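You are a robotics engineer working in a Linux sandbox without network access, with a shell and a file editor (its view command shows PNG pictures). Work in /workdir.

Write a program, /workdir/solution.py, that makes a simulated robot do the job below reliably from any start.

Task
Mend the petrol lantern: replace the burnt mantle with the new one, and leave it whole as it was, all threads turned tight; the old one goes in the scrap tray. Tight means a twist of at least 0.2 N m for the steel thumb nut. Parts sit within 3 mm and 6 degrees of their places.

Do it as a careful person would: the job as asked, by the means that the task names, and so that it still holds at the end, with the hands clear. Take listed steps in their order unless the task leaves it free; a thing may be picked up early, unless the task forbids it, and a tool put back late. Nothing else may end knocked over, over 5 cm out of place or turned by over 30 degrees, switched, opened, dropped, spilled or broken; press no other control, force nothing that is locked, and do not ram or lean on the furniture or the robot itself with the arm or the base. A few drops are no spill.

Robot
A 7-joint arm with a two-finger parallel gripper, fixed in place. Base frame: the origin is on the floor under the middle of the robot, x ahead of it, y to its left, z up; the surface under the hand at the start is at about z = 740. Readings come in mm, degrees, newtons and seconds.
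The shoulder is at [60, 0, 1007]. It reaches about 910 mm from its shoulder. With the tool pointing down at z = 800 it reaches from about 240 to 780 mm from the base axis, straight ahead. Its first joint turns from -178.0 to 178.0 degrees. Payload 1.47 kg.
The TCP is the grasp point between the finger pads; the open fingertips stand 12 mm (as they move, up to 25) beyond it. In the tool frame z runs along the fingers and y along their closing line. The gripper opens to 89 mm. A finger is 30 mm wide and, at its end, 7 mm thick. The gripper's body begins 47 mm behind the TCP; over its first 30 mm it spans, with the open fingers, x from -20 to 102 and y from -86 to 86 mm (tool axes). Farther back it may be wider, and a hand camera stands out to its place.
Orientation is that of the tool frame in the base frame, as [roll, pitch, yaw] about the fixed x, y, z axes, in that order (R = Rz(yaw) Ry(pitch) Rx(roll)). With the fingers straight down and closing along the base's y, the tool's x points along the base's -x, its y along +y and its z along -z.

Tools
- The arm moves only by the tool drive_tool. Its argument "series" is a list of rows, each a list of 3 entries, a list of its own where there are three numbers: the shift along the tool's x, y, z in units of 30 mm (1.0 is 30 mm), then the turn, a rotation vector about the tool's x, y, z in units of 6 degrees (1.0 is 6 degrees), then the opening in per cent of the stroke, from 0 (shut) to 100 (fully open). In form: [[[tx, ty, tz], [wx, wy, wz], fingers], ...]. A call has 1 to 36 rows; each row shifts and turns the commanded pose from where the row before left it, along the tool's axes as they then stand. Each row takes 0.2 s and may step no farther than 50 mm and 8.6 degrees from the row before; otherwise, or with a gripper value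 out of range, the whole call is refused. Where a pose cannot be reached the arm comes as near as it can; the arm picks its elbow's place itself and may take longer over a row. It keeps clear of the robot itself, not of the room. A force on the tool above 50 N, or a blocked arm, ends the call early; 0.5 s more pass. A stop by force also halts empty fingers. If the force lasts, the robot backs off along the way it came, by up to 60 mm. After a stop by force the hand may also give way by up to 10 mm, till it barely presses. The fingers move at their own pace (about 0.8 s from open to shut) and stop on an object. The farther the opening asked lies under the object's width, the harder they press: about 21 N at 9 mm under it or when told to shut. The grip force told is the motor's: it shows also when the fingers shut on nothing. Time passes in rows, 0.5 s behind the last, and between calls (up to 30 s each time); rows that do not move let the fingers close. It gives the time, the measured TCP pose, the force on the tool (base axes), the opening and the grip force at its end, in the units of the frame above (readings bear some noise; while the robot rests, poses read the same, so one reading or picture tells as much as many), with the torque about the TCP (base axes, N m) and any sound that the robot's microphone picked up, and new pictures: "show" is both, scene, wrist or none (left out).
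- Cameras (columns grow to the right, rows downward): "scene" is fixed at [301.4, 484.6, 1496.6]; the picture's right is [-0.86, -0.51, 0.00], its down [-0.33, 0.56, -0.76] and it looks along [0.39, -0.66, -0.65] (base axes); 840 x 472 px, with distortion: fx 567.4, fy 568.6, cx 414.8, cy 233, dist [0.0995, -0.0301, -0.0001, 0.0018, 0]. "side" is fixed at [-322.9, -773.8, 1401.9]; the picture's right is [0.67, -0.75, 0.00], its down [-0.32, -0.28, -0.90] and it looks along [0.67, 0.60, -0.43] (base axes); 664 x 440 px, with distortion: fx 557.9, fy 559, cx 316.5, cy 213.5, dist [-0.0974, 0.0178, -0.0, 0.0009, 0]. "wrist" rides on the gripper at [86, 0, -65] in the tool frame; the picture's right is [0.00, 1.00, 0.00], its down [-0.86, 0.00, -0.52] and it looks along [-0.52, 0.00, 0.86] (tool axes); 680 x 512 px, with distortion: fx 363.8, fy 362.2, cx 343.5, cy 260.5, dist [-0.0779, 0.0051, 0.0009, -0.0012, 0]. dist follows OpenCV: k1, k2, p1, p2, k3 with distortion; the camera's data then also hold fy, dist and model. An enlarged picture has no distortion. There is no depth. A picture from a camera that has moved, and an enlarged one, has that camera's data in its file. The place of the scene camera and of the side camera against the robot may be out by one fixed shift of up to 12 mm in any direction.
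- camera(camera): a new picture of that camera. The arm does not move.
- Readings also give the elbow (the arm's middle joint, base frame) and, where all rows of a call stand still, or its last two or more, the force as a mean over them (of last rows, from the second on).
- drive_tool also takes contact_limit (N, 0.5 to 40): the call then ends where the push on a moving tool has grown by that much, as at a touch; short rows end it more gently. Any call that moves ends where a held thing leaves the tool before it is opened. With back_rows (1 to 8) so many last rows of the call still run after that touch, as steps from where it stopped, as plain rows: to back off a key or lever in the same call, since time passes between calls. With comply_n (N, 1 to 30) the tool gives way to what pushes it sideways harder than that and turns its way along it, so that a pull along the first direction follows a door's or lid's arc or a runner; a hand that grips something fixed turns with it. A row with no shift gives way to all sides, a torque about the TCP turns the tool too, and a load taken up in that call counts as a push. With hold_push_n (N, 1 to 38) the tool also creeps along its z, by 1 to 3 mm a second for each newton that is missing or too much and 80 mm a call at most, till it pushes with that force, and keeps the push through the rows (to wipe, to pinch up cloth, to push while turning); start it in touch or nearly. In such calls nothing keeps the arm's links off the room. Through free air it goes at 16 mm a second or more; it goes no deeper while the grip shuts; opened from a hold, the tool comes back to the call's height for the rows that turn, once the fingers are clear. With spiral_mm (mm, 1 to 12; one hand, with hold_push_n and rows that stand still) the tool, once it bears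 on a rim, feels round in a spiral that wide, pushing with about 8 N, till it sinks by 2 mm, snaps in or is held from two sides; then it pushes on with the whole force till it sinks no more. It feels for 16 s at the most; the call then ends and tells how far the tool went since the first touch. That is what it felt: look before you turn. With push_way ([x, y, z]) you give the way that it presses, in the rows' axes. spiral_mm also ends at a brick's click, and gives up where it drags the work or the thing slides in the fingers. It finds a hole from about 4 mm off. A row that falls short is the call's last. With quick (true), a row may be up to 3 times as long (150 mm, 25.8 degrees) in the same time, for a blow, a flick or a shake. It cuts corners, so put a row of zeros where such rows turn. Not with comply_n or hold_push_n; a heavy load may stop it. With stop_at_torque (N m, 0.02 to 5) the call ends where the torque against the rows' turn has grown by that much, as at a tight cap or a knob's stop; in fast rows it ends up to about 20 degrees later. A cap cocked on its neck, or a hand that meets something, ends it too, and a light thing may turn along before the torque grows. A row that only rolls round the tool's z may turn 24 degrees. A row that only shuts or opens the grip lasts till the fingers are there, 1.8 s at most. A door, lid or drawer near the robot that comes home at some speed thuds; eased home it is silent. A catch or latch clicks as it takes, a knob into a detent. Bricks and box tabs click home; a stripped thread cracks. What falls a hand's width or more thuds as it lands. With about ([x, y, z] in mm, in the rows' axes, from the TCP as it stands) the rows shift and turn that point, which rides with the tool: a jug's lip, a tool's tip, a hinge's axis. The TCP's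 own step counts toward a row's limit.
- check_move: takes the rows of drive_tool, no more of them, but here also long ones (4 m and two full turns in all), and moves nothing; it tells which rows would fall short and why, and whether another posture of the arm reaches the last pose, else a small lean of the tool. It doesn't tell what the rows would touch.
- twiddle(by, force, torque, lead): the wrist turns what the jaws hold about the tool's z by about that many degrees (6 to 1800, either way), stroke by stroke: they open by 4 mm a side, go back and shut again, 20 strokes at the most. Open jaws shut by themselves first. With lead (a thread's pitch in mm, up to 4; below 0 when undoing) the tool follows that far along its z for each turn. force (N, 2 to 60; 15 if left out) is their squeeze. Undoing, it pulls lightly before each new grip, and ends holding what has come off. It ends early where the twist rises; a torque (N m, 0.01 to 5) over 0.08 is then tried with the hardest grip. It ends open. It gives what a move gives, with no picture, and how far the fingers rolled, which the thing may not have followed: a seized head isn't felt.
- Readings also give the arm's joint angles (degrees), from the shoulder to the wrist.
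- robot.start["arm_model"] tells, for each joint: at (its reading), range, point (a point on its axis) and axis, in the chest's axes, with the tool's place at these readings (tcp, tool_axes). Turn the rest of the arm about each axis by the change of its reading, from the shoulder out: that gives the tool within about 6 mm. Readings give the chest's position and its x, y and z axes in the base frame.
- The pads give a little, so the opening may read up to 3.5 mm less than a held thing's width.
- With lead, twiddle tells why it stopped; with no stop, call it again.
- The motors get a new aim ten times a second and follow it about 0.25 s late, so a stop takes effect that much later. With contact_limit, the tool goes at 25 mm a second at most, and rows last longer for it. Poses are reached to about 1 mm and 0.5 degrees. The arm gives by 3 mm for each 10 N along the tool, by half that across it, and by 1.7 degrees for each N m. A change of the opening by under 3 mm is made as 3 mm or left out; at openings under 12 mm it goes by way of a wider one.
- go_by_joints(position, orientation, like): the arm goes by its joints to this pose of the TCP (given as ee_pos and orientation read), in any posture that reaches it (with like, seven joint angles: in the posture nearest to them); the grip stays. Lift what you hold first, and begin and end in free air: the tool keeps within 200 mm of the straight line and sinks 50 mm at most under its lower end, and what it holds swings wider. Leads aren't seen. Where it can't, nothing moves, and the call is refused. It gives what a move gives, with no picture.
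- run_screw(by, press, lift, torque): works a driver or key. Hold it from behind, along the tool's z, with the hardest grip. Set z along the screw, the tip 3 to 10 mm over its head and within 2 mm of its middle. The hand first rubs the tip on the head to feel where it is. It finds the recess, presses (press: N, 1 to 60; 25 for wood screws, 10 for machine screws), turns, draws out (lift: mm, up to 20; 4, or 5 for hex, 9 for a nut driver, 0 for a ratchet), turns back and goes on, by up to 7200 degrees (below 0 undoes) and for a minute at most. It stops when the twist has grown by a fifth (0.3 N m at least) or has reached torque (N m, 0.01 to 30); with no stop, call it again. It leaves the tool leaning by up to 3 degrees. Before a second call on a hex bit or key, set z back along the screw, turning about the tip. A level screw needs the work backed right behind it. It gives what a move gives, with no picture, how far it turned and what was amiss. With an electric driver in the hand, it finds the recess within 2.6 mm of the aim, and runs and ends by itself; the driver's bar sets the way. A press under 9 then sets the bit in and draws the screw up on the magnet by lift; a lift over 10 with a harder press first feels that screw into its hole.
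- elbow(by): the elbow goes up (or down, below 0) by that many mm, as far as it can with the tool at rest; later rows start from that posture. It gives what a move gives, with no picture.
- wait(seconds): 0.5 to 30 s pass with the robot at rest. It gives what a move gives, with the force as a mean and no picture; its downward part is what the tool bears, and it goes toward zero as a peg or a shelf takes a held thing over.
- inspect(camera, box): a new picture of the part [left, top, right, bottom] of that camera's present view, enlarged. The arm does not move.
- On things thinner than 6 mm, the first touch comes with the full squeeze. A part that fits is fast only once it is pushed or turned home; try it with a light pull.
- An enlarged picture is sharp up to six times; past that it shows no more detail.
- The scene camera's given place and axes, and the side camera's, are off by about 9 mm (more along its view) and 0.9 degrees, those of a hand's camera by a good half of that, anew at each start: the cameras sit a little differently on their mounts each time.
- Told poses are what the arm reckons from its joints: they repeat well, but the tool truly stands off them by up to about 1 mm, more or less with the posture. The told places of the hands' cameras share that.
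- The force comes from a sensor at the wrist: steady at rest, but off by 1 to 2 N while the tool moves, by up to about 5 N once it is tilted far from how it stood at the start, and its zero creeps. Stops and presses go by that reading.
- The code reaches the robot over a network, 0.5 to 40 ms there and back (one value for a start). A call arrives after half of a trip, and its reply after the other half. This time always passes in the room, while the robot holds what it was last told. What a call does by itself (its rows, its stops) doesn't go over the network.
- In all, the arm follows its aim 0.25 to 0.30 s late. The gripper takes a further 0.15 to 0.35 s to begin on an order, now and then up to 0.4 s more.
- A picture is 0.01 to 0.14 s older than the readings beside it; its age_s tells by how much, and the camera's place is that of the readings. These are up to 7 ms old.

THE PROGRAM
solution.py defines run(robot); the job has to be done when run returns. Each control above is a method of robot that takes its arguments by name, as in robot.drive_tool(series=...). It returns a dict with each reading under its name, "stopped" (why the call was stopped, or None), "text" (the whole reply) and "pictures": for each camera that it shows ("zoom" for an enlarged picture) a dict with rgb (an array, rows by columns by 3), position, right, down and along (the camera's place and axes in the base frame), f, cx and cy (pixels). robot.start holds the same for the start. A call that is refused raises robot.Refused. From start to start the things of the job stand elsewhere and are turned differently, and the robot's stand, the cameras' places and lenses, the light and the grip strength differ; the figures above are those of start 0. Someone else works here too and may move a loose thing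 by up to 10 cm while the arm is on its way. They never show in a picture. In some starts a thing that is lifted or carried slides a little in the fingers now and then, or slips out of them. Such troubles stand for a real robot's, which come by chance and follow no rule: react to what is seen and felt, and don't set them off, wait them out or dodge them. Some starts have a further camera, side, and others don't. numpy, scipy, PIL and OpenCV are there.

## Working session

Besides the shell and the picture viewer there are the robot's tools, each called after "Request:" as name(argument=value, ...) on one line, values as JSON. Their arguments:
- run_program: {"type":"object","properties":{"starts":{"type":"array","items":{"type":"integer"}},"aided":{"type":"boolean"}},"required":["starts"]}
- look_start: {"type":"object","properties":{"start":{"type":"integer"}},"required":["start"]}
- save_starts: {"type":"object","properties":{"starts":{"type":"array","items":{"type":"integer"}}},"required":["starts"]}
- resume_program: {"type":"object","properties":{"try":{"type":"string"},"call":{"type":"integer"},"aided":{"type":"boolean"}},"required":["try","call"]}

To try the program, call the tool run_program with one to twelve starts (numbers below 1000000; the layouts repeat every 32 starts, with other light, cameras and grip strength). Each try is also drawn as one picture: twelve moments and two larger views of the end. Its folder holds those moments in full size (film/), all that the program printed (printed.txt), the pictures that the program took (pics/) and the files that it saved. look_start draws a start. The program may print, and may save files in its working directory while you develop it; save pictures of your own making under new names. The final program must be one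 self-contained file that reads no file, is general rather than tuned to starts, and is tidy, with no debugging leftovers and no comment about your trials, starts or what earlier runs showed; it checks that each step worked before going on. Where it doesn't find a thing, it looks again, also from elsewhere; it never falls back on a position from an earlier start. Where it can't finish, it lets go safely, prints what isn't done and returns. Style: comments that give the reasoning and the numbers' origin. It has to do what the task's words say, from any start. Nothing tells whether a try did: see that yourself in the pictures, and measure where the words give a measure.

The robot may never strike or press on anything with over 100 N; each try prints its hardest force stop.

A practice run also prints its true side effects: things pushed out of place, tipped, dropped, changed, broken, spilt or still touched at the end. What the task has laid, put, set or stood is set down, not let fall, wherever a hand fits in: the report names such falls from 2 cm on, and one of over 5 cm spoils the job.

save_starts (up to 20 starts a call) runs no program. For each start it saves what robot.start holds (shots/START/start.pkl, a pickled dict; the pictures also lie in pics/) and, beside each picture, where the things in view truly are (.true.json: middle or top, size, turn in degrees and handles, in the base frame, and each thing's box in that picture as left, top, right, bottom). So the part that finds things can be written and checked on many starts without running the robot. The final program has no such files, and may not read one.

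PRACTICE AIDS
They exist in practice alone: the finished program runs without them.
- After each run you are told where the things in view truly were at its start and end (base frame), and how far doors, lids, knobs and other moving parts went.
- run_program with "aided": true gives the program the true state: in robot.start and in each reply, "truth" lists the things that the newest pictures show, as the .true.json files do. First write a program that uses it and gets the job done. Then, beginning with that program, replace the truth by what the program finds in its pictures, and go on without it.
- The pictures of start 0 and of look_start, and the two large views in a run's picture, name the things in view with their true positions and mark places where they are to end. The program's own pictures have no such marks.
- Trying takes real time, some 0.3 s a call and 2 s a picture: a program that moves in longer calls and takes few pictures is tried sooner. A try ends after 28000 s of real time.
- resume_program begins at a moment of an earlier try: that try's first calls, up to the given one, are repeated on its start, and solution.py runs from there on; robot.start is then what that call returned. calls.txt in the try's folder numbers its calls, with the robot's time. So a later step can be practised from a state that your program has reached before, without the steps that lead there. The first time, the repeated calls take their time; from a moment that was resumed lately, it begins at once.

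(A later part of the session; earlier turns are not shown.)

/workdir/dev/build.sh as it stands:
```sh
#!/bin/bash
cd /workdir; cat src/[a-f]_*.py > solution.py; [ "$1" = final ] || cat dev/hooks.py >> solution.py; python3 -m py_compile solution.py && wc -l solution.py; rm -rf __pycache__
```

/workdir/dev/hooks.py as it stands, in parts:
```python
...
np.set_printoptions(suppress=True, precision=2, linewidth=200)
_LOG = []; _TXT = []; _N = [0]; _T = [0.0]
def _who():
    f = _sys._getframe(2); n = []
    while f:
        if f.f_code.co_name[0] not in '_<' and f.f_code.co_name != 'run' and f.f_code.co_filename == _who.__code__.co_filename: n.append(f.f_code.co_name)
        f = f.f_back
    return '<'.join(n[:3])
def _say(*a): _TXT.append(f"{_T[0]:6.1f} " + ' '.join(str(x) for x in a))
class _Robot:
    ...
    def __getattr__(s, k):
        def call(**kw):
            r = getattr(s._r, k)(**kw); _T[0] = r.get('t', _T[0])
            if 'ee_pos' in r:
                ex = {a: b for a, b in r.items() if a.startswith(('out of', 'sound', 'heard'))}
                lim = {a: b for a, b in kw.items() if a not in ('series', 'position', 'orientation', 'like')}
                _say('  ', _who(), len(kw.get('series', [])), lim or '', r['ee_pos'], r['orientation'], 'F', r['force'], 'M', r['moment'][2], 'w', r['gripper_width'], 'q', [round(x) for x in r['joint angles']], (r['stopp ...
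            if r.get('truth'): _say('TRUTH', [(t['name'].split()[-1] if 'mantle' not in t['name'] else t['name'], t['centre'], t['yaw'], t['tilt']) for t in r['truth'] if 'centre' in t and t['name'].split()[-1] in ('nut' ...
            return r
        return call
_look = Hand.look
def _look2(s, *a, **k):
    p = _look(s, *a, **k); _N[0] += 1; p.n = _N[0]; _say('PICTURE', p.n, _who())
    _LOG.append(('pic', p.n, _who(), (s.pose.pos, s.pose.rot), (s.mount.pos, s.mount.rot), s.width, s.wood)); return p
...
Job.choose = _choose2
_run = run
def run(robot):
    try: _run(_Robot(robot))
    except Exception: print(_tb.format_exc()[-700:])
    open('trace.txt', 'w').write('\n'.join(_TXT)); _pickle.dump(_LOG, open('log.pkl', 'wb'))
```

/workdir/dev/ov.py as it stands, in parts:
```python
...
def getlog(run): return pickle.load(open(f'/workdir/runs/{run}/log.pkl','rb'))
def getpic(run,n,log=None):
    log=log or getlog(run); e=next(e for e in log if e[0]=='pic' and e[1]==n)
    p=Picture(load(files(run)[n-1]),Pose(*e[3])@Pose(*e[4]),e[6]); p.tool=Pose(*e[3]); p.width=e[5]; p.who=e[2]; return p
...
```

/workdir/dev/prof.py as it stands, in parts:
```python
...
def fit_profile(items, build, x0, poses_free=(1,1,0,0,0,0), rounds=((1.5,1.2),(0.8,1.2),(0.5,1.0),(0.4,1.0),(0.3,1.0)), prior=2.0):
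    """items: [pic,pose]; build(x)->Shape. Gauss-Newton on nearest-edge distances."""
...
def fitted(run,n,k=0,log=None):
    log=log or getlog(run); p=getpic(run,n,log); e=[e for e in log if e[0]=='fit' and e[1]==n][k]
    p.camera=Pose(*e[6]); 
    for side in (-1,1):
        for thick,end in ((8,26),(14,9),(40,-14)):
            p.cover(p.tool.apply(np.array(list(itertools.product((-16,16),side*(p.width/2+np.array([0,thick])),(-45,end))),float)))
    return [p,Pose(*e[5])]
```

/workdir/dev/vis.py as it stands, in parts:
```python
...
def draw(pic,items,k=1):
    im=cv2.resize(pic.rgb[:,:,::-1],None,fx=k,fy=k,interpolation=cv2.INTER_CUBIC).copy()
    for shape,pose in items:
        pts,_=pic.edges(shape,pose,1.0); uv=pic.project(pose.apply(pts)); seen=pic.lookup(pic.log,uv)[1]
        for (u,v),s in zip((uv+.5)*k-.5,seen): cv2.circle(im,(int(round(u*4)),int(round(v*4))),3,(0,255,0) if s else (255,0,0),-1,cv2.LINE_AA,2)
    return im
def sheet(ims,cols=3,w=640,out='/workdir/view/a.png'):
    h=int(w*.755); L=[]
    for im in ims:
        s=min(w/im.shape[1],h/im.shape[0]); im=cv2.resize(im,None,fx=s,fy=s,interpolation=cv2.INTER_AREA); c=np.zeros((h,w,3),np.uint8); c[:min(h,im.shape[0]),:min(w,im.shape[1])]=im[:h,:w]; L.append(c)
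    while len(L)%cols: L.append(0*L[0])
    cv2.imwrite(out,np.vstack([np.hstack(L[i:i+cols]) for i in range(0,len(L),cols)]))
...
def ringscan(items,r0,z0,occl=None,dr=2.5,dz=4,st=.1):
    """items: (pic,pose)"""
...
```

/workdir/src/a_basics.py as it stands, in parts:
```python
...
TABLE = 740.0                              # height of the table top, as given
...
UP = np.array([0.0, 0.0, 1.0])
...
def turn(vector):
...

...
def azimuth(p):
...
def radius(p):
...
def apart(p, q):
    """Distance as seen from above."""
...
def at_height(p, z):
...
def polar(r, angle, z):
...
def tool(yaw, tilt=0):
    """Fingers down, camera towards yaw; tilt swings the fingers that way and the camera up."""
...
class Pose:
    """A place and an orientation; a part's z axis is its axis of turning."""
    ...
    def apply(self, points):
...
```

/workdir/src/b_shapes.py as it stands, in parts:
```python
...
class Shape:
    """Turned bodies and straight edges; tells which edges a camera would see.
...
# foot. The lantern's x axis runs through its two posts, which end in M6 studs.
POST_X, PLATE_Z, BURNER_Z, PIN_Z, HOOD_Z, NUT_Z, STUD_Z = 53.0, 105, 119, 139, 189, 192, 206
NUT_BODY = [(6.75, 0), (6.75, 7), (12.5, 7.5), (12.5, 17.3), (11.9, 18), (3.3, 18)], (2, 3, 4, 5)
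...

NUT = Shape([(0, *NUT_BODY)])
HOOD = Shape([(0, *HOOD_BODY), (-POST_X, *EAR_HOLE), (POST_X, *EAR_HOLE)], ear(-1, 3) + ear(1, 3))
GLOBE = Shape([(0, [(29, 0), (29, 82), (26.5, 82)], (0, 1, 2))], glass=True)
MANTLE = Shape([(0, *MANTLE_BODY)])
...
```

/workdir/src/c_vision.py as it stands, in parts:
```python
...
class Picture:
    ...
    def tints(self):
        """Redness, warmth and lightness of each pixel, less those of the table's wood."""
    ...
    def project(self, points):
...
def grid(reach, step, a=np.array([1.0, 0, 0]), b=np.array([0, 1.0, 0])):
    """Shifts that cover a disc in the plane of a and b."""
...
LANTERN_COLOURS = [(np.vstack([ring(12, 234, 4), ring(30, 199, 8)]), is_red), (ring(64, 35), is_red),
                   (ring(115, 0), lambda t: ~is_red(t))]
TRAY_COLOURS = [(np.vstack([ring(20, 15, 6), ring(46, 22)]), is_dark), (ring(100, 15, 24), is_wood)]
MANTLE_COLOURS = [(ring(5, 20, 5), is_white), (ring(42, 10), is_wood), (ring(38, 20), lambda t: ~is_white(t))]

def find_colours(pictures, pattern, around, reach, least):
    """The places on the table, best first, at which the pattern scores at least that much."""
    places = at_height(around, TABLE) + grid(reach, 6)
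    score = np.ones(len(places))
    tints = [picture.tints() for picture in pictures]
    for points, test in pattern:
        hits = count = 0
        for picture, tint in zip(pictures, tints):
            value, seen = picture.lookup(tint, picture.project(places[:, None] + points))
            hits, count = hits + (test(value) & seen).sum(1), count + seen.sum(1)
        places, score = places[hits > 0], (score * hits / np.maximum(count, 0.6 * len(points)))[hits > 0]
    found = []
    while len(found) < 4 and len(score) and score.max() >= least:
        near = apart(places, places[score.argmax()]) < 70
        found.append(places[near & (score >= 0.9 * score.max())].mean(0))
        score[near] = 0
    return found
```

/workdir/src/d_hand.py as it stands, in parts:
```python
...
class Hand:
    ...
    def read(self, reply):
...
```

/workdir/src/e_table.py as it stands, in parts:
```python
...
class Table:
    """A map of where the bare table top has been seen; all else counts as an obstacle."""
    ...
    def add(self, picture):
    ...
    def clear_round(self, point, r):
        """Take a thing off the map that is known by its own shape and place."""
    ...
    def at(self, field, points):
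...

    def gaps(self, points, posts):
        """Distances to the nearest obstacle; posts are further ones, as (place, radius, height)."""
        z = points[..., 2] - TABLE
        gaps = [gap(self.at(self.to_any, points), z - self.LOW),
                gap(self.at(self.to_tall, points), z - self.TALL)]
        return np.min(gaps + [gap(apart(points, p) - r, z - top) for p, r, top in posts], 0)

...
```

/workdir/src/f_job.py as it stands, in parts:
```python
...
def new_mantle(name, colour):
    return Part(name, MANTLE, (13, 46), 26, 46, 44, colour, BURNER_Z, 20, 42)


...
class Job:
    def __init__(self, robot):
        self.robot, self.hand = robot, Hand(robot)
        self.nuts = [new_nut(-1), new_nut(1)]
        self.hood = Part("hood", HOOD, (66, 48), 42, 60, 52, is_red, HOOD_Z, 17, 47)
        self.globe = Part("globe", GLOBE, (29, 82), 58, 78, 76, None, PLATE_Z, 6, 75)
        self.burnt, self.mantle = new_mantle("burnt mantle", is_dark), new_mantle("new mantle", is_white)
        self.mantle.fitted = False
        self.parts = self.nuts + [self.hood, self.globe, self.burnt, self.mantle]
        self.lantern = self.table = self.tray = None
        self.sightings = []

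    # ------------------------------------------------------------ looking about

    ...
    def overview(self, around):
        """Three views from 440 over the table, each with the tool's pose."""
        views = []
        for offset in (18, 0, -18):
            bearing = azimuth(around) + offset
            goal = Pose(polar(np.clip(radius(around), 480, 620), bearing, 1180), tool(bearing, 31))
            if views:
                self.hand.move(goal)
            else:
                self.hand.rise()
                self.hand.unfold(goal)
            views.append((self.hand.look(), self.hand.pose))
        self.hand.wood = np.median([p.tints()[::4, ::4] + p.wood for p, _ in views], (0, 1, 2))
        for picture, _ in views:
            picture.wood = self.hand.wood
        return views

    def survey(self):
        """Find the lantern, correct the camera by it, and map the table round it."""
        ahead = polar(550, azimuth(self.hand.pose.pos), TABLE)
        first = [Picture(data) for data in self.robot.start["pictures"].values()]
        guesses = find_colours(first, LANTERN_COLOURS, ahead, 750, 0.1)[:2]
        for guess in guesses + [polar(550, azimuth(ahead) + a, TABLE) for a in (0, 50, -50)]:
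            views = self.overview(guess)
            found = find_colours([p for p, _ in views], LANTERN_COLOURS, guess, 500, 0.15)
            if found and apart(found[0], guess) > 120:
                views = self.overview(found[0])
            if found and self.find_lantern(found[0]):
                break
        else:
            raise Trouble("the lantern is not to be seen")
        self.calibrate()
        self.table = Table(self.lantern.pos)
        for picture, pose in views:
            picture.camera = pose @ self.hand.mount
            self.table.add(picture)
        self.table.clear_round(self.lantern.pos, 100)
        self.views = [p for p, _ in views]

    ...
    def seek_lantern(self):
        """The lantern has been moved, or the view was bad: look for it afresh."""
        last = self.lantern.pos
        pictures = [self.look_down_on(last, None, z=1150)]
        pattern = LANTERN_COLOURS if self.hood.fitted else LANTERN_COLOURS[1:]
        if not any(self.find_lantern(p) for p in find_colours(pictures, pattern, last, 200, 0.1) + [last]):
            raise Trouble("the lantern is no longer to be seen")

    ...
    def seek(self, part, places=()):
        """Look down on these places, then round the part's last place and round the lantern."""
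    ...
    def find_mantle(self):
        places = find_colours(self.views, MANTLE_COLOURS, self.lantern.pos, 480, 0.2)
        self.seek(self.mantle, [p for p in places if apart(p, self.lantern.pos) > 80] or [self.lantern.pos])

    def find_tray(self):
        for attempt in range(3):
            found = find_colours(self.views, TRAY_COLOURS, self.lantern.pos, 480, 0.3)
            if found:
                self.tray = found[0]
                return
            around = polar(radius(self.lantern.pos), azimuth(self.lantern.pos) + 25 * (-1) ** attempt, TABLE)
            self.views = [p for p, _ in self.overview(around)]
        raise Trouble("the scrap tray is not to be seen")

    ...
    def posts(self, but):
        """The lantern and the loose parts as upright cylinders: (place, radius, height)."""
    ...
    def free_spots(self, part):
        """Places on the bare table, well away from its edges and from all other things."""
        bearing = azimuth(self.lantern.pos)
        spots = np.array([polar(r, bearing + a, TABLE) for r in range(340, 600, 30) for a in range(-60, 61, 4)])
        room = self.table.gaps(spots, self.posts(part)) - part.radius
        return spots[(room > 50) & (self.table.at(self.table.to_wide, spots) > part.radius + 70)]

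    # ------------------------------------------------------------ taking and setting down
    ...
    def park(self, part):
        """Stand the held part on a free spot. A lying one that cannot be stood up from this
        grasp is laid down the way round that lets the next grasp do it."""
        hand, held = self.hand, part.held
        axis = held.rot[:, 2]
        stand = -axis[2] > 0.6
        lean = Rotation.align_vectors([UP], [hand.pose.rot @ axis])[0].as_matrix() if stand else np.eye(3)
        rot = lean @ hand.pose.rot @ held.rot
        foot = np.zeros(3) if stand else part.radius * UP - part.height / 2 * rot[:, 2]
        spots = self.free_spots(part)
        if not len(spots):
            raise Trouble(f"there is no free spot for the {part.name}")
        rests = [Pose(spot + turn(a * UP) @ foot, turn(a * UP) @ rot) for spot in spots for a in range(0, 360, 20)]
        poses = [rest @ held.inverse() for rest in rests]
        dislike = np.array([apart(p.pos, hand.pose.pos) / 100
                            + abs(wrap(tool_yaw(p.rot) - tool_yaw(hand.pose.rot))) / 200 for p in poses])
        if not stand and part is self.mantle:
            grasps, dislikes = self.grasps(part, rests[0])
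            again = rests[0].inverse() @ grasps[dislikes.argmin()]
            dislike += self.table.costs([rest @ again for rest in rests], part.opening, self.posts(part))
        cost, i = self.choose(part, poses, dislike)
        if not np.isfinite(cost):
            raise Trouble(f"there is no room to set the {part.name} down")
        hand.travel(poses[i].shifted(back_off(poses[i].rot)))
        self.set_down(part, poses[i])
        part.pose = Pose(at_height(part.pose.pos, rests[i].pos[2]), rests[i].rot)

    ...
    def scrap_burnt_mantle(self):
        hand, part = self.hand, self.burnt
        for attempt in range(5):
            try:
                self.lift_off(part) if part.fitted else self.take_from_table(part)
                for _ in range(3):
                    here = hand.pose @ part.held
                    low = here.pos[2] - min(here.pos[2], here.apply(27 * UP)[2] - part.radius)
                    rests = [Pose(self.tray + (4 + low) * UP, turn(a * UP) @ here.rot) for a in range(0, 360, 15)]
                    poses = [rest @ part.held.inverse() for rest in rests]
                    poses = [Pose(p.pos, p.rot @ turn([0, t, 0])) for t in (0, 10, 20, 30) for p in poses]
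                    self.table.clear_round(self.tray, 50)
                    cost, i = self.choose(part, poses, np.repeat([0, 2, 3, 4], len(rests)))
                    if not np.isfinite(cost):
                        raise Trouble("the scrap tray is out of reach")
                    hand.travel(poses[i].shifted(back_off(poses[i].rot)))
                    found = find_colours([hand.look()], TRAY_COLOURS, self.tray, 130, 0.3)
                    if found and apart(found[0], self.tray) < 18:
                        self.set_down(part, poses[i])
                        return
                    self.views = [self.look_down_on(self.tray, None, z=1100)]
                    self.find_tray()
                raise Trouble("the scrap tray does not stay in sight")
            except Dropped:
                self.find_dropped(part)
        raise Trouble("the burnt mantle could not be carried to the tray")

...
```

View /workdir/view/a.png

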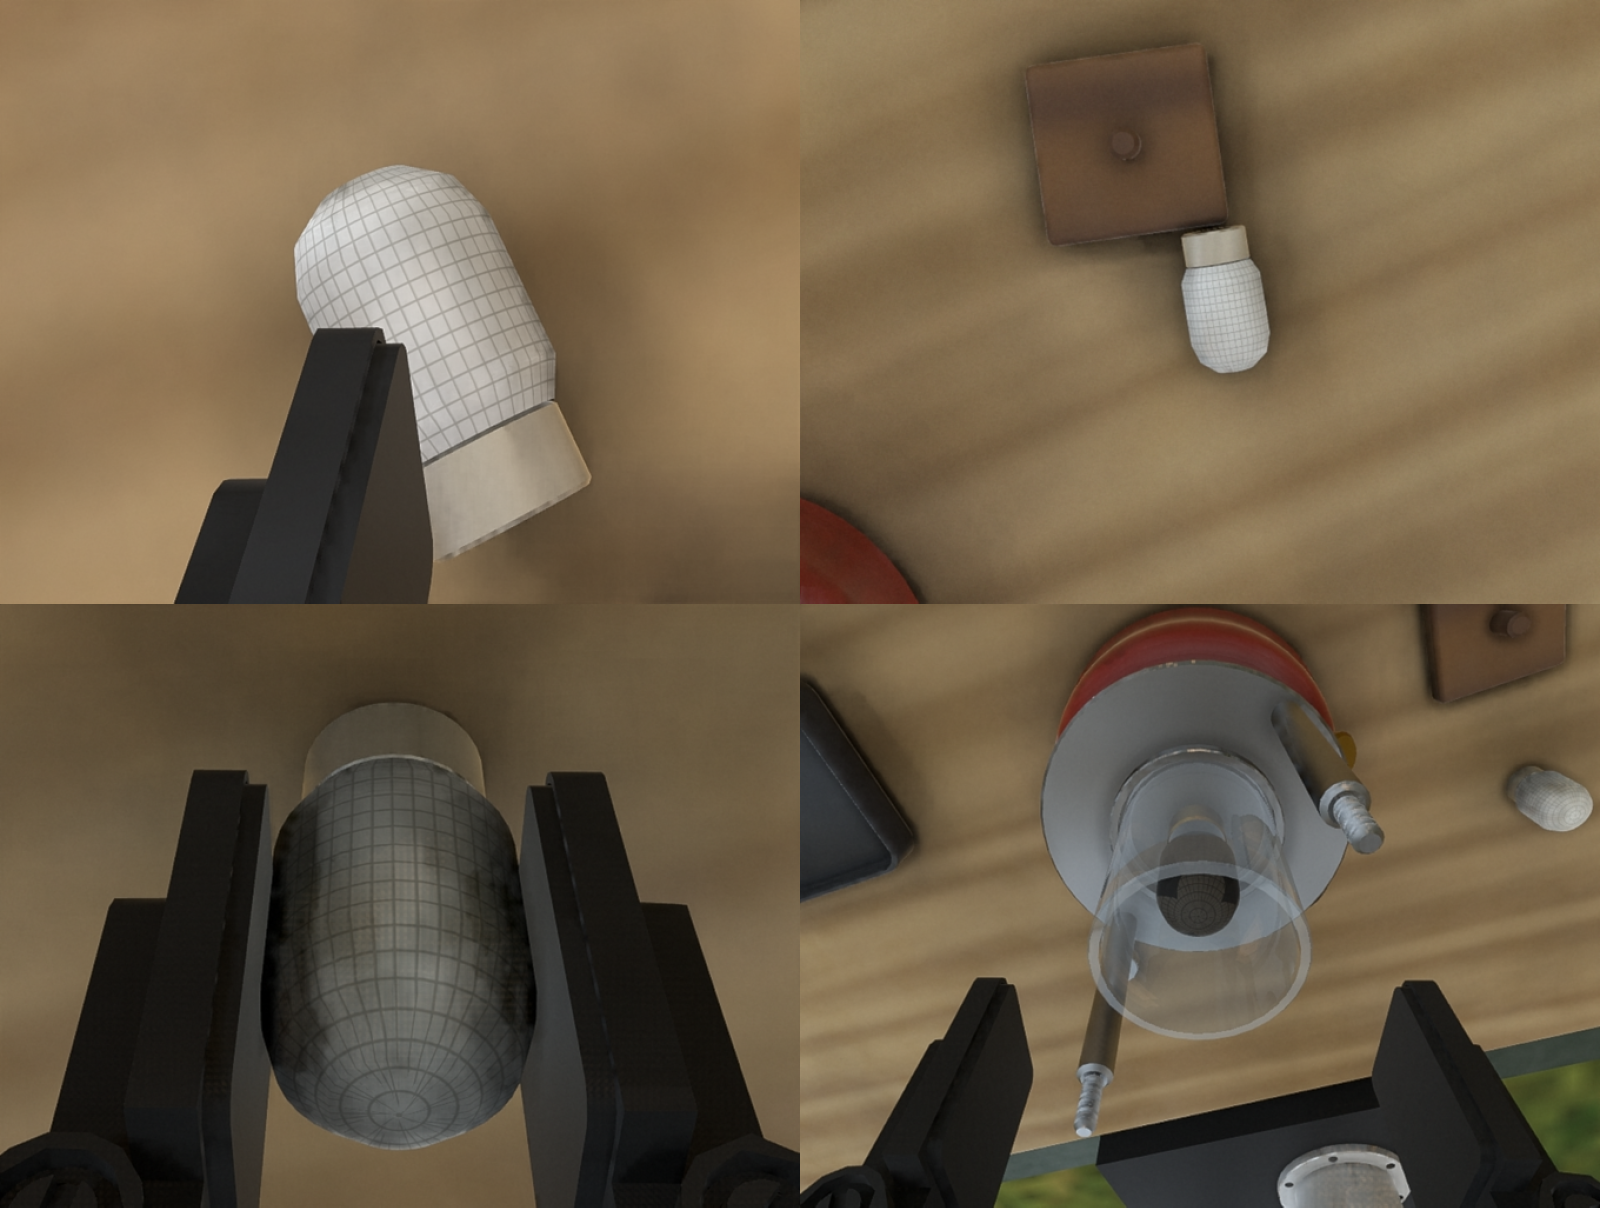

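```bash
cd /workdir && cat > dev/t8.py <<'EOF'
exec(open('/workdir/dev/prof.py').read())
run='016_start3'; log=getlog(run)
ns=[e[1] for e in log if e[0]=='pic' and e[2].startswith(('take_from_table','measure_grasp'))][:9]
items=[fitted(run,n,0,log) for n in ns]
for it in items: it[1]=Pose(at_height(it[1].pos,740))
b=lambda x:Shape([(0,[(x[0],0),(x[0],x[1]),(13,x[2]),(13,x[3]),(x[4],x[5]),(x[6],x[7]),(0,46)],(0,1))])
x=fit_profile(items,b,np.array([10,11,16,37,10,43,5,45.3]),prior=1.0)
sheet([draw(p,[(b(x),q)]) for p,q in items[:6]],3,600)
EOF
time python3 dev/t8.py
```

```text
[10.57 10.43 15.54 36.07 10.9  41.88  5.   45.3 ] shares [0.73 0.72 0.7  0.71 0.67 0.75 0.71 0.71 0.68]
[10.53 10.5  15.33 36.02 10.96 41.84  5.   45.3 ] shares [0.89 0.92 0.9  0.91 0.92 0.91 0.9  0.9  0.9 ]
[10.55 10.48 15.32 36.   10.96 41.82  5.   45.3 ] shares [0.91 0.95 0.92 0.93 0.95 0.92 0.9  0.94 0.93]
[10.55 10.5  15.31 36.01 10.97 41.79  5.   45.3 ] shares [0.92 0.95 0.92 0.9  0.96 0.93 0.91 0.94 0.95]
[10.55 10.51 15.34 36.01 10.97 41.8   5.   45.3 ] shares [0.92 0.95 0.92 0.92 0.96 0.94 0.88 0.95 0.95]
real	0m26.159s
user	0m27.459s
sys	0m0.244s
```

View /workdir/view/a.png

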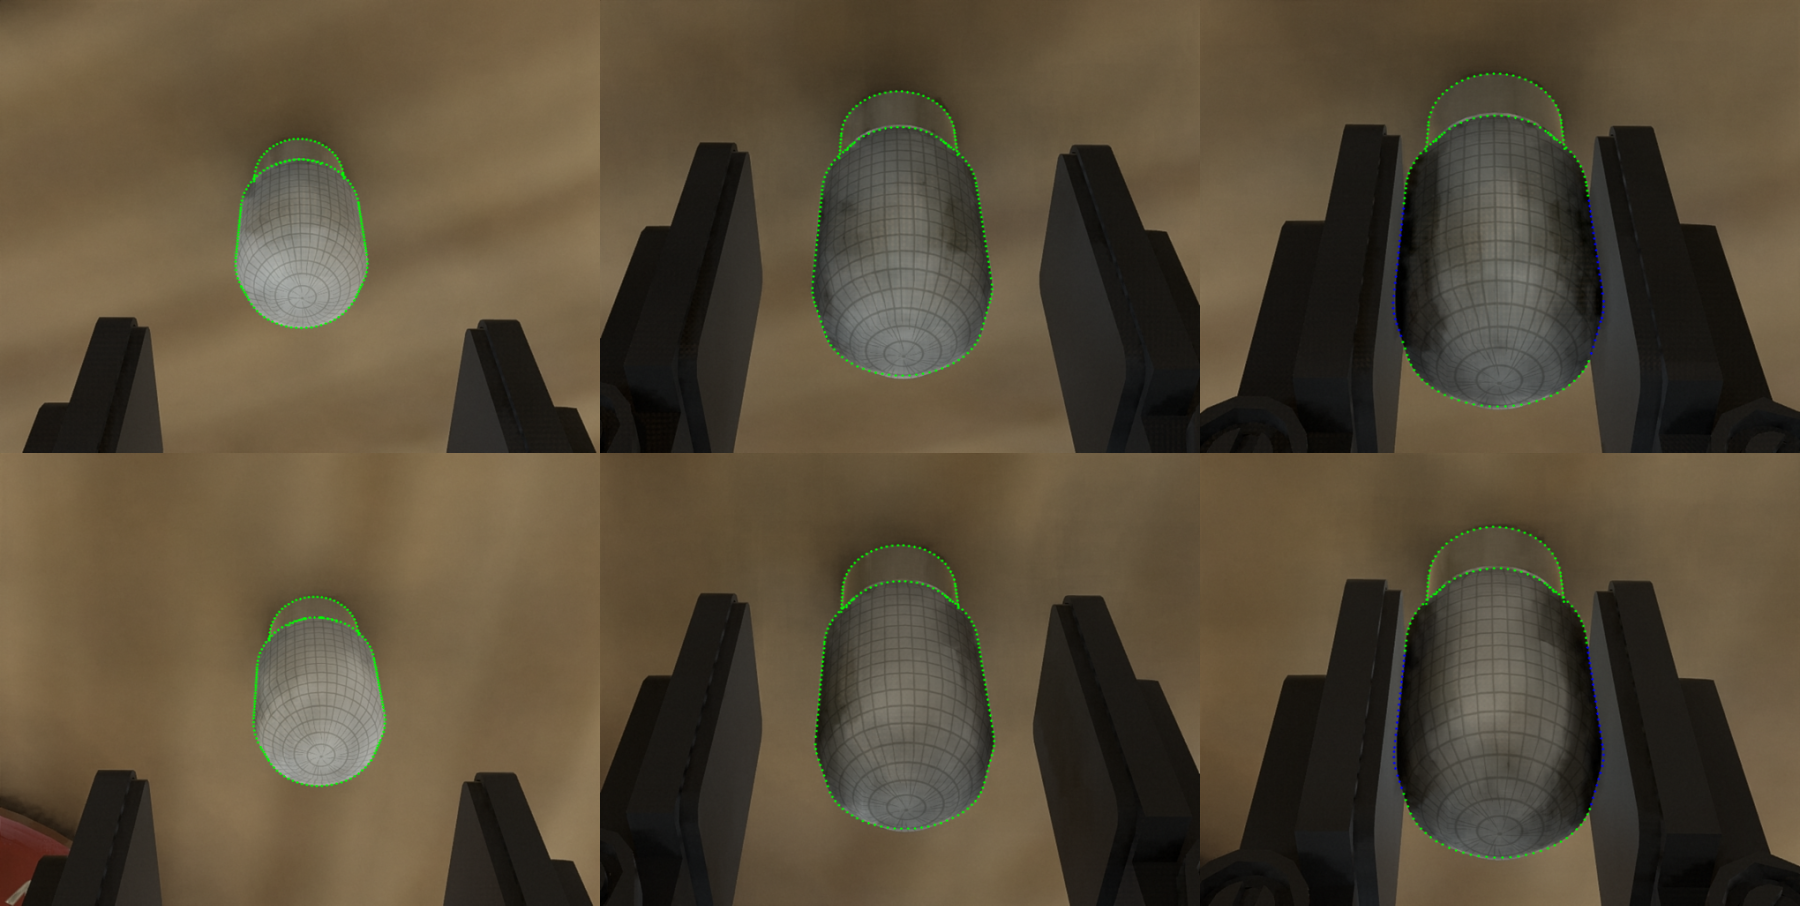

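```bash
cd /workdir && cat > dev/t9.py <<'EOF'
exec(open('/workdir/dev/prof.py').read())
run='016_start3'; log=getlog(run)
L=Pose([505.35,-2.79,740],turn(125.07*UP))
ns=[e[1] for e in log if e[0]=='pic' and e[2].startswith('insert')]
pics=[]
for n in [23,24,38,39,41,42]+ns[20::25]:
    p=getpic(run,n,log); e=[e for e in log if e[0]=='fit' and e[1]==n][-1]; p.covered=np.unpackbits(e[8])[:p.covered.size].reshape(p.covered.shape); pics.append(p)
it=[(p,L) for p in pics]
for r,z,dr,dz in ((61,105,2,3),(34,111,1,3),(32.5,111,1,3),(31,111,1,3),(30,105,2,2),(10.5,118,1,2),(9.5,119,.7,2),(5,137.5,.7,2),(3.5,139,.7,2),(5,119,1,2)): ringscan(it,r,z,None,dr,dz)
for side in (-1,1):
    it=[(p,L@Pose([side*53,0,0])) for p in pics]
    for r,z,dr,dz in ((5.25,188,1,2),(4.5,189,.6,2),(3,205,.6,2),(2,206,.6,2)): ringscan(it,r,z,None,dr,dz)
p=getpic(run,17,log); 
for r,z in ((29,187),(26.5,187)): ringscan([(p,L)],r,z,None,1.3,3)
p=pics[0]; c=p.project(L.apply(np.array([[0,0,125.],[-53,0,195],[53,0,195],[0,30,110]]))); print(c)
def crop(p,c,h): 
    c=np.clip(c,h,p.size-h).astype(int); return cv2.resize(p.rgb[c[1]-h:c[1]+h,c[0]-h:c[0]+h,::-1],None,fx=5,fy=5,interpolation=cv2.INTER_CUBIC)
sheet([crop(p,c[0],70),crop(p,c[1],70),crop(p,c[0]+[-90,-40],70)],3,700)
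EOF
python3 dev/t9.py
```

```text
ring 61 105 -> 59.6 105.4 contrast 1.97
ring 34 111 -> 33.4 112.0 contrast 1.31
ring 32.5 111 -> 32.5 108.2 contrast 1.32
ring 31 111 -> 30.0 112.4 contrast 1.66
ring 30 105 -> 31.2 104.0 contrast 1.44
ring 10.5 118 -> 10.9 117.8 contrast 1.32
ring 9.5 119 -> 10.0 120.6 contrast 1.31
ring 5 137.5 -> 5.4 139.3 contrast 1.63
ring 3.5 139 -> 3.9 140.8 contrast 1.82
ring 5 119 -> 5.7 120.2 contrast 1.32
ring 5.25 188 -> 5.45 187.0 contrast 1.96
ring 4.5 189 -> 4.0 188.8 contrast 1.59
ring 3 205 -> 3.0 204.2 contrast 1.57
ring 2 206 -> 2.0 205.8 contrast 2.05
ring 5.25 188 -> 4.25 186.0 contrast nan
ring 4.5 189 -> 3.9 187.0 contrast nan
ring 3 205 -> 2.4 203.0 contrast nan
ring 2 206 -> 1.4 204.0 contrast nan
ring 29 187 -> 28.9 186.0 contrast 1.72
ring 26.5 187 -> 26.0 186.6 contrast 1.67
[[338.1  147.55]
 [555.78 134.91]
 [199.39 472.43]
 [412.98 171.63]]<string>:46: RuntimeWarning: invalid value encountered in scalar divide
```

View /workdir/view/a.png

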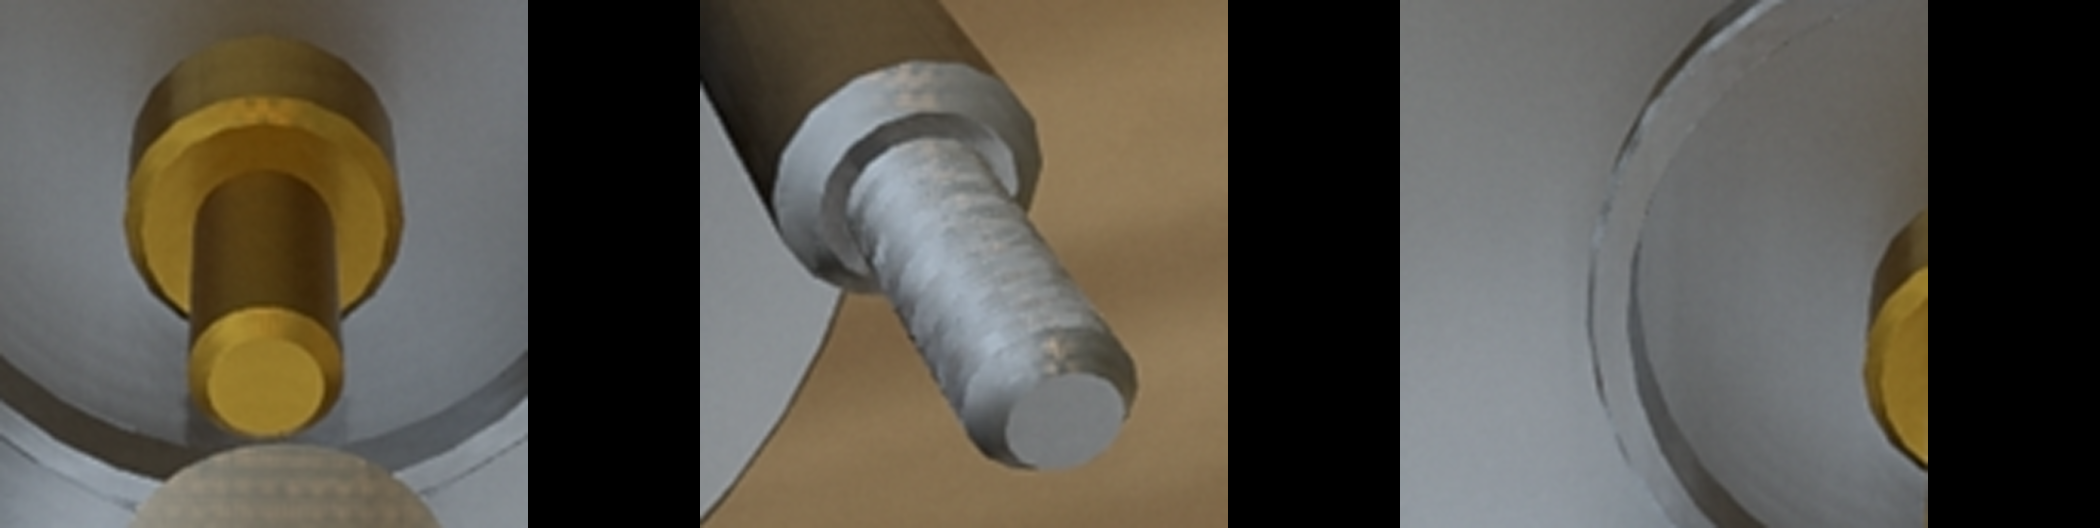

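```bash
cd /workdir && cat > dev/t10.py <<'EOF'
exec(open('/workdir/dev/prof.py').read())
run='016_start3'; log=getlog(run)
L=Pose([505.35,-2.79,740],turn(125.07*UP))
ns=[e[1] for e in log if e[0]=='pic' and e[2].startswith('insert')]
items=[]
for n in [23,24,38,42]+ns[20::40]:
    p=getpic(run,n,log); e=[e for e in log if e[0]=='fit' and e[1]==n][-1]; p.covered=np.unpackbits(e[8])[:p.covered.size].reshape(p.covered.shape); items.append([p,L])
def b(x):
    B=[(0,[(x[0],101),(x[0],x[1]),(0,x[1])],(1,)),(0,[(x[2],105),(x[2],x[3]),(x[4],x[3])],(1,2)),
       (0,[(x[5],105),(x[5],x[6]),(x[7],119),(x[8],119),(x[8],x[9]),(x[10],x[11]),(0,x[11])],(1,4,5))]
    for s in(-53,53): B+=[(s,[(x[12],105),(x[12],x[13]),(x[14],189),(0,189)],(1,2)),(s,[(3,189),(3,x[15]),(x[16],206),(0,206)],(2,))]
    return Shape(B)
x=fit_profile(items,b,np.array([60,105,33.4,112,30,11,117.8,10,5.4,139.3,3.9,140.8,5.45,187.2,4,204.2,2]),prior=.7,rounds=((1,1.2),(.6,1.),(.4,1.)))
print([it[1].pos-L.pos for it in items])
sheet([draw(p,[(b(x),q)]) for p,q in items[:2]],2,800)
EOF
python3 dev/t10.py
```

```text
[ 59.72 105.24  33.4  112.24  30.04  10.87 117.72  10.     5.37 139.46   3.95 141.25   5.47 187.31   3.99 204.27   1.99] shares [0.85 0.86 0.88 0.82 0.82 0.87]
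[ 59.51 105.65  33.41 112.18  30.06  10.86 117.67   9.99   5.38 139.43   3.98 141.3    5.47 187.29   3.98 204.36   2.  ] shares [0.87 0.87 0.87 0.83 0.84 0.89]
[ 59.52 105.62  33.41 112.18  30.05  10.85 117.66  10.     5.38 139.43   3.98 141.29   5.47 187.29   3.98 204.39   2.  ] shares [0.88 0.88 0.87 0.83 0.83 0.89]
[array([-0.04,  0.19,  0.  ]), array([0.13, 0.21, 0.  ]), array([0.05, 0.14, 0.  ]), array([-0.18,  0.28,  0.  ]), array([-0.16,  0.36,  0.  ]), array([0.02, 0.27, 0.  ])]
```

View /workdir/view/a.png

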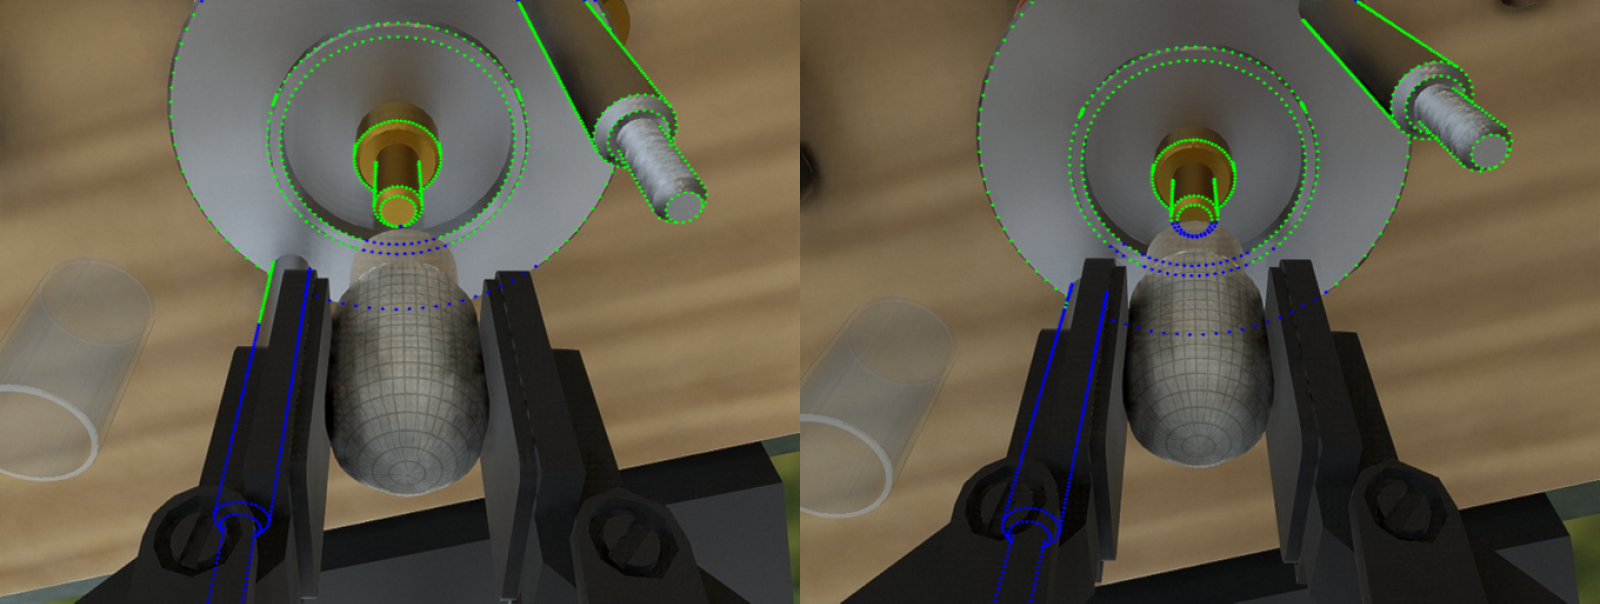

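```bash
cd /workdir && python3 - <<'EOF'
import re
f='src/b_shapes.py'; s=open(f).read()
a=s.index("POST_X, PLATE_Z"); b=s.index("NUT = Shape")
s=s[:a]+'''POST_X, PLATE_Z, BURNER_Z, HOOD_Z, NUT_Z, STUD_Z = 53.0, 105, 119, 189, 192, 206
NUT_BODY = [(6.75, 0), (6.75, 7), (12.5, 7.5), (12.5, 17.3), (11.9, 18), (3.3, 18)], (2, 3, 4, 5)
HOOD_BODY = [(41, 0), (41, 4.4), (16.8, 19), (16.8, 40), (21, 40), (21, 43.2), (14, 46.5),
             (0, 48)], (1, 2, 5)
MANTLE_BODY = [(10.5, 0), (10.5, 10.4), (13, 15.3), (13, 36), (11, 41.8), (6.3, 45), (0, 46)], (0, 1)
EAR_HOLE = [(3.7, 3), (3.6, 3)], (1,)
PLATE = [(59.8, 101), (59.8, PLATE_Z), (0, PLATE_Z)], (1,)
RING = [(33.4, PLATE_Z), (33.4, 112), (30, 112)], (1, 2)
PIN = [(10.9, PLATE_Z), (10.9, 117.7), (10, BURNER_Z), (5.4, BURNER_Z), (5.4, 139.3), (4, 141),
       (0, 141)], (1, 4, 5)
POST = [(5.5, PLATE_Z), (5.5, 187.3), (4, HOOD_Z), (0, HOOD_Z)], (1, 2)
STUD = [(3, NUT_Z), (3, 204.4), (2, STUD_Z), (0, STUD_Z)], (2,)

'''+s[b:]
s=s.replace("(26.5, 82)","(26, 82)")
open(f,'w').write(s)
f='src/f_job.py'; s=open(f).read()
s=s.replace("BURNER_Z, 20, 42)","BURNER_Z, 22, 44)").replace("PLATE_Z, 6, 75)","PLATE_Z, 7, 75)")
open(f,'w').write(s)
f='dev/hooks.py'; s=open(f).read()
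a=s.index("            if r.get('truth')"); b=s.index("            return r\n")
s=s[:a]+'''            for t in r.get('truth') or []:
                if 'centre' in t:
                    nm = t['name'].split()[-1] if 'mantle' not in t['name'] else t['name']; v = (tuple(int(c) for c in t['centre']), int(t['yaw']), int(t['tilt']))
                    old = _SEEN.setdefault(nm, [])
                    if v not in old[-(3 if nm == 'nut' else 1):]: _TXT[-1] += f' | {nm} {v[0]} y{v[1]} t{v[2]}'
                    if v in old: old.remove(v)
                    old.append(v)
'''+s[b:]
s=s.replace("_LOG = [];","_SEEN = {}; _LOG = [];")
s=s.replace("if f.f_code.co_name[0] not in '_<' and f.f_code.co_name != 'run'","if f.f_code.co_name[0] not in '_<' and f.f_code.co_name not in ('run', 'drive', 'match')")
s=s.replace("""_say('  ', _who(), len(kw.get('series', [])), lim or '', r['ee_pos'], r['orientation'], 'F', r['force'], 'M', r['moment'][2], 'w', r['gripper_width'], 'q', [round(x) for x in r['joint angles']], (r['stopped'] or '')[:70], ex or '',""","""_say('<'.join(_who().split('<')[:2]), len(kw.get('series', [])), list(lim.values()) or '', *r['ee_pos'], '/', *r['orientation'], 'F', *r['force'], 'M', r['moment'][2], 'w', r['gripper_width'], 'q7', round(r['joint angles'][6]), (r['stopped'] or '').replace('stopped in row', 'STOP').replace('the force on the tool changed by as much as was ask', 'limit')[:50], ex or '',""")
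s=s.replace("_say('PICTURE', p.n, _who())","_say('PIC', p.n)")
s=s.replace("_run = run\n","""_init = Job.__init__
def _init2(s, *a): _init(s, *a); _JOB.append(s)
_JOB = []; Job.__init__ = _init2
_run = run
""")
s=s.replace("    open('trace.txt'","    j = _JOB[0]; _LOG.append(('map', 0, j.table and (j.table.middle, np.packbits(j.table.bare))))\n    open('trace.txt'")
open(f,'w').write(s)
EOF
cat > dev/t11.py <<'EOF'
exec(open('/workdir/dev/prof.py').read())
for f in ('d_hand','e_table'): exec(open(f'/workdir/src/{f}.py').read())
ims=[]
for run in ('016_start0','016_start5','016_start3'):
    log=getlog(run); mount=Pose(*[e for e in log if e[0]=='pic'][9][4]); wood=[e for e in log if e[0]=='pic'][9][6]
    L=[e for e in log if e[0]=='fit' and e[2]=='LANTERN'][-1][5][0]; t=Table(L)
    for n in (1,2,3):
        p=getpic(run,n,log); p.camera=p.tool@mount; p.wood=wood; t.add(p)
        if n==2: raw=p.rgb[:,:,::-1]
    t.clear_round(L,100)
    im=np.dstack([t.bare*120+(t.to_any>0)*60,(t.to_wide>0)*120+t.bare*60,(t.to_tall==0)*150]).astype(np.uint8)
    for r in (340,600):
        im[np.abs(radius(t.cells)-r)<3]=255
    ims+= [cv2.resize(im[::-1,::-1],None,fx=2,fy=2,interpolation=0),raw]
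sheet(ims[::2]+ims[1::2],3,600)
EOF
python3 dev/t11.py
```

```text
(no output)
```

View /workdir/view/a.png

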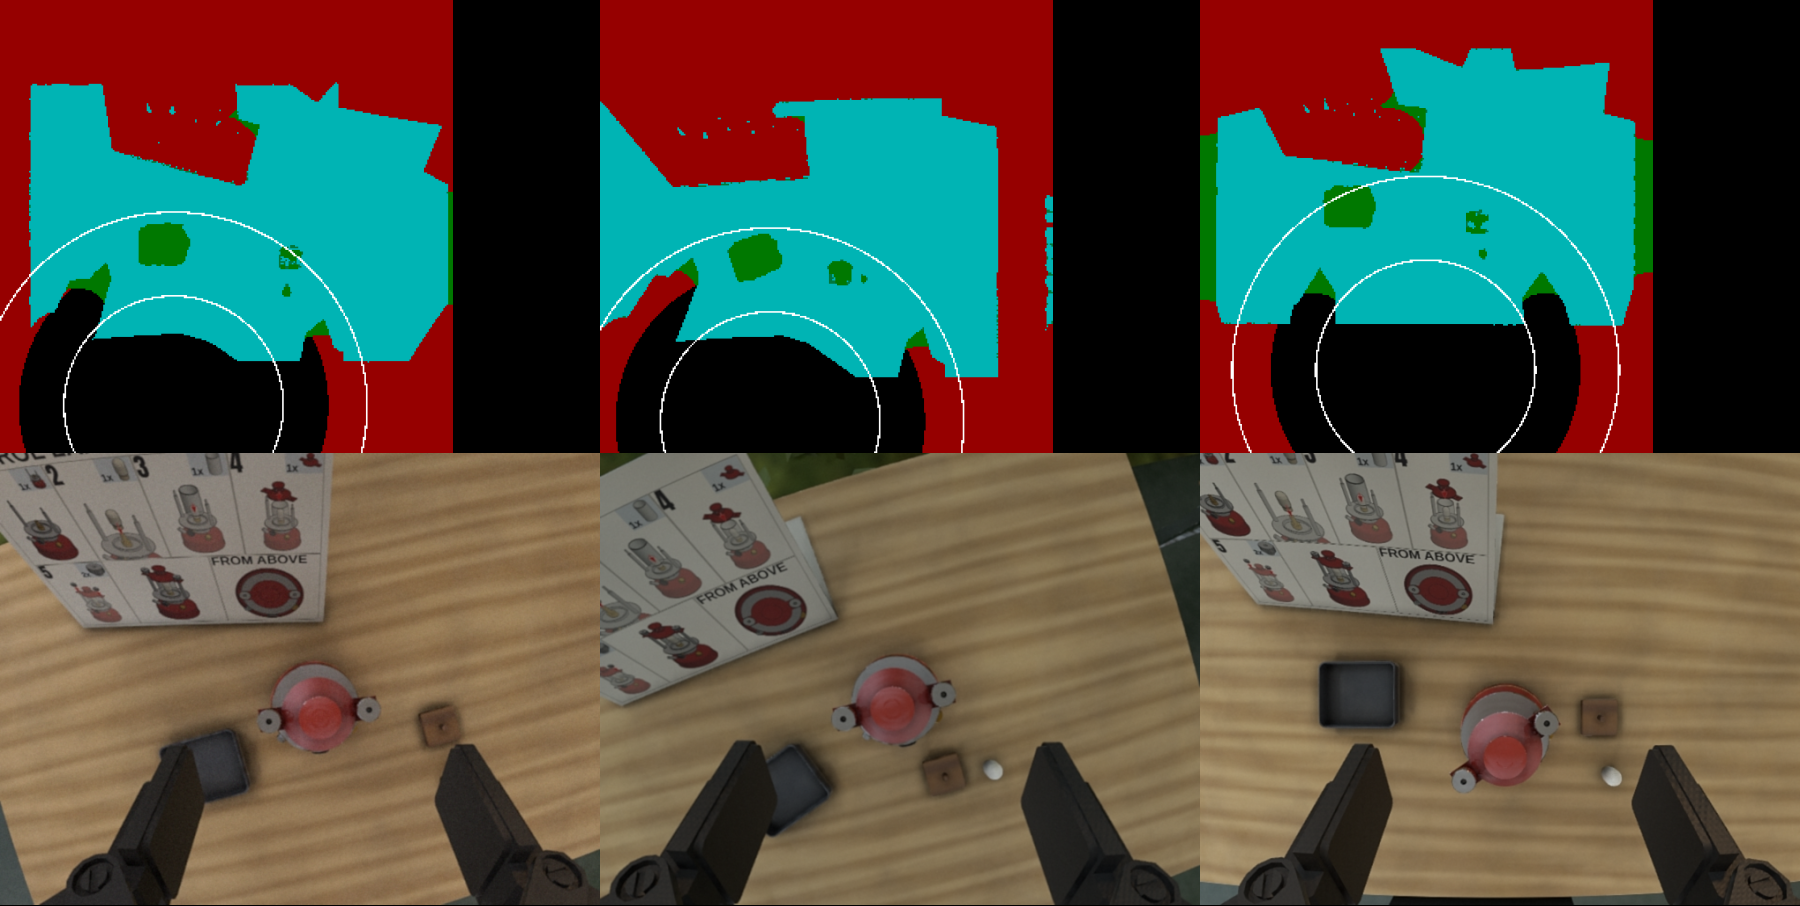

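```bash
cd /workdir && python3 - <<'EOF'
f='src/f_job.py'; s=open(f).read()
def rep(a,b,cnt=1):
    global s
    assert s.count(a)>=1,a
    s=s.replace(a,b)
rep('"""Three views from 440 over the table, each with the tool\'s pose."""','"""Five views from 440 over the table, each with the tool\'s pose."""')
rep("for offset in (18, 0, -18):","for offset in (36, 18, 0, -18, -36):")
rep("np.median([p.tints()[::4, ::4] + p.wood for p, _ in views], (0, 1, 2))","np.median([p.tints()[::4, ::4] + p.wood for p, _ in views[1:4]], (0, 1, 2))")
rep("        self.sightings = []\n\n    # ---","        self.views, self.sightings = [], []\n\n    # ---")
rep("""        places = find_colours(self.views, MANTLE_COLOURS, self.lantern.pos, 480, 0.2)
        self.seek(self.mantle, [p for p in places if apart(p, self.lantern.pos) > 80] or [self.lantern.pos])
""","""        places = self.table.places(self.lantern.pos, 80, 480, 12)
        self.seek(self.mantle, find_colours(self.views, MANTLE_COLOURS, places, 0.2) or [self.lantern.pos])
""")
rep("find_colours(self.views, TRAY_COLOURS, self.lantern.pos, 480, 0.3)","find_colours(self.views, TRAY_COLOURS, self.table.places(self.lantern.pos, 110, 480, 40), 0.3)")
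rep("find_colours(first, LANTERN_COLOURS, ahead, 750, 0.1)","find_colours(first, LANTERN_COLOURS, disc(ahead, 750), 0.1)")
rep("LANTERN_COLOURS, guess, 500, 0.15)","LANTERN_COLOURS, disc(guess, 500), 0.15)")
rep("find_colours(pictures, pattern, last, 200, 0.1)","find_colours(pictures, pattern, disc(last, 200), 0.1)")
rep("TRAY_COLOURS, self.tray, 130, 0.3)","TRAY_COLOURS, disc(self.tray, 130), 0.3)")
rep('''        """Places on the bare table, well away from its edges and from all other things."""
        bearing = azimuth(self.lantern.pos)
        spots = np.array([polar(r, bearing + a, TABLE) for r in range(340, 600, 30) for a in range(-60, 61, 4)])
        room = self.table.gaps(spots, self.posts(part)) - part.radius
        return spots[(room > 50) & (self.table.at(self.table.to_wide, spots) > part.radius + 70)]
''','''        """Places on the bare table, and a dislike for those near its edges or near other things."""
        bearing = azimuth(self.lantern.pos)
        spots = np.array([polar(r, bearing + a, TABLE) for r in range(340, 600, 30) for a in range(-68, 69, 4)])
        room = self.table.gaps(spots, self.posts(part)) - part.radius
        margin = self.table.at(self.table.to_wide, spots) - part.radius
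        dislike = np.maximum(55 - room, 0) / 4 + np.maximum(110 - margin, 0) / 15
        best = np.argsort(dislike + apart(spots, self.hand.pose.pos) / 100)
        best = best[(room[best] > 15) & (margin[best] > 25)][:60]
        return spots[best], dislike[best]
''')
rep("        spots = self.free_spots(part)\n","        spots, crowded = self.free_spots(part)\n")
rep("        if not stand and part is self.mantle:\n","        dislike += np.repeat(crowded, 18)\n        if not stand and part is self.mantle:\n")
open(f,'w').write(s)
f='src/c_vision.py'; s=open(f).read()
rep('''def find_colours(pictures, pattern, around, reach, least):
    """The places on the table, best first, at which the pattern scores at least that much."""
    places = at_height(around, TABLE) + grid(reach, 6)
''','''def disc(around, reach):
    return at_height(around, TABLE) + grid(reach, 6)


def find_colours(pictures, pattern, places, least):
    """Those of the places, best first, at which the pattern scores at least that much."""
''')
open(f,'w').write(s)
f='src/e_table.py'; s=open(f).read()
rep('''    def gaps(self, points, posts):''','''    def places(self, around, near, far, margin):
        """Places between near and far from around, at least margin from leaflet and table's end."""
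        places = disc(around, far)
        return places[(apart(places, around) > near) & (self.at(self.to_wide, places) > margin)]

    def gaps(self, points, posts):''')
open(f,'w').write(s)
EOF
dev/build.sh
```

```text
1440 solution.py
```

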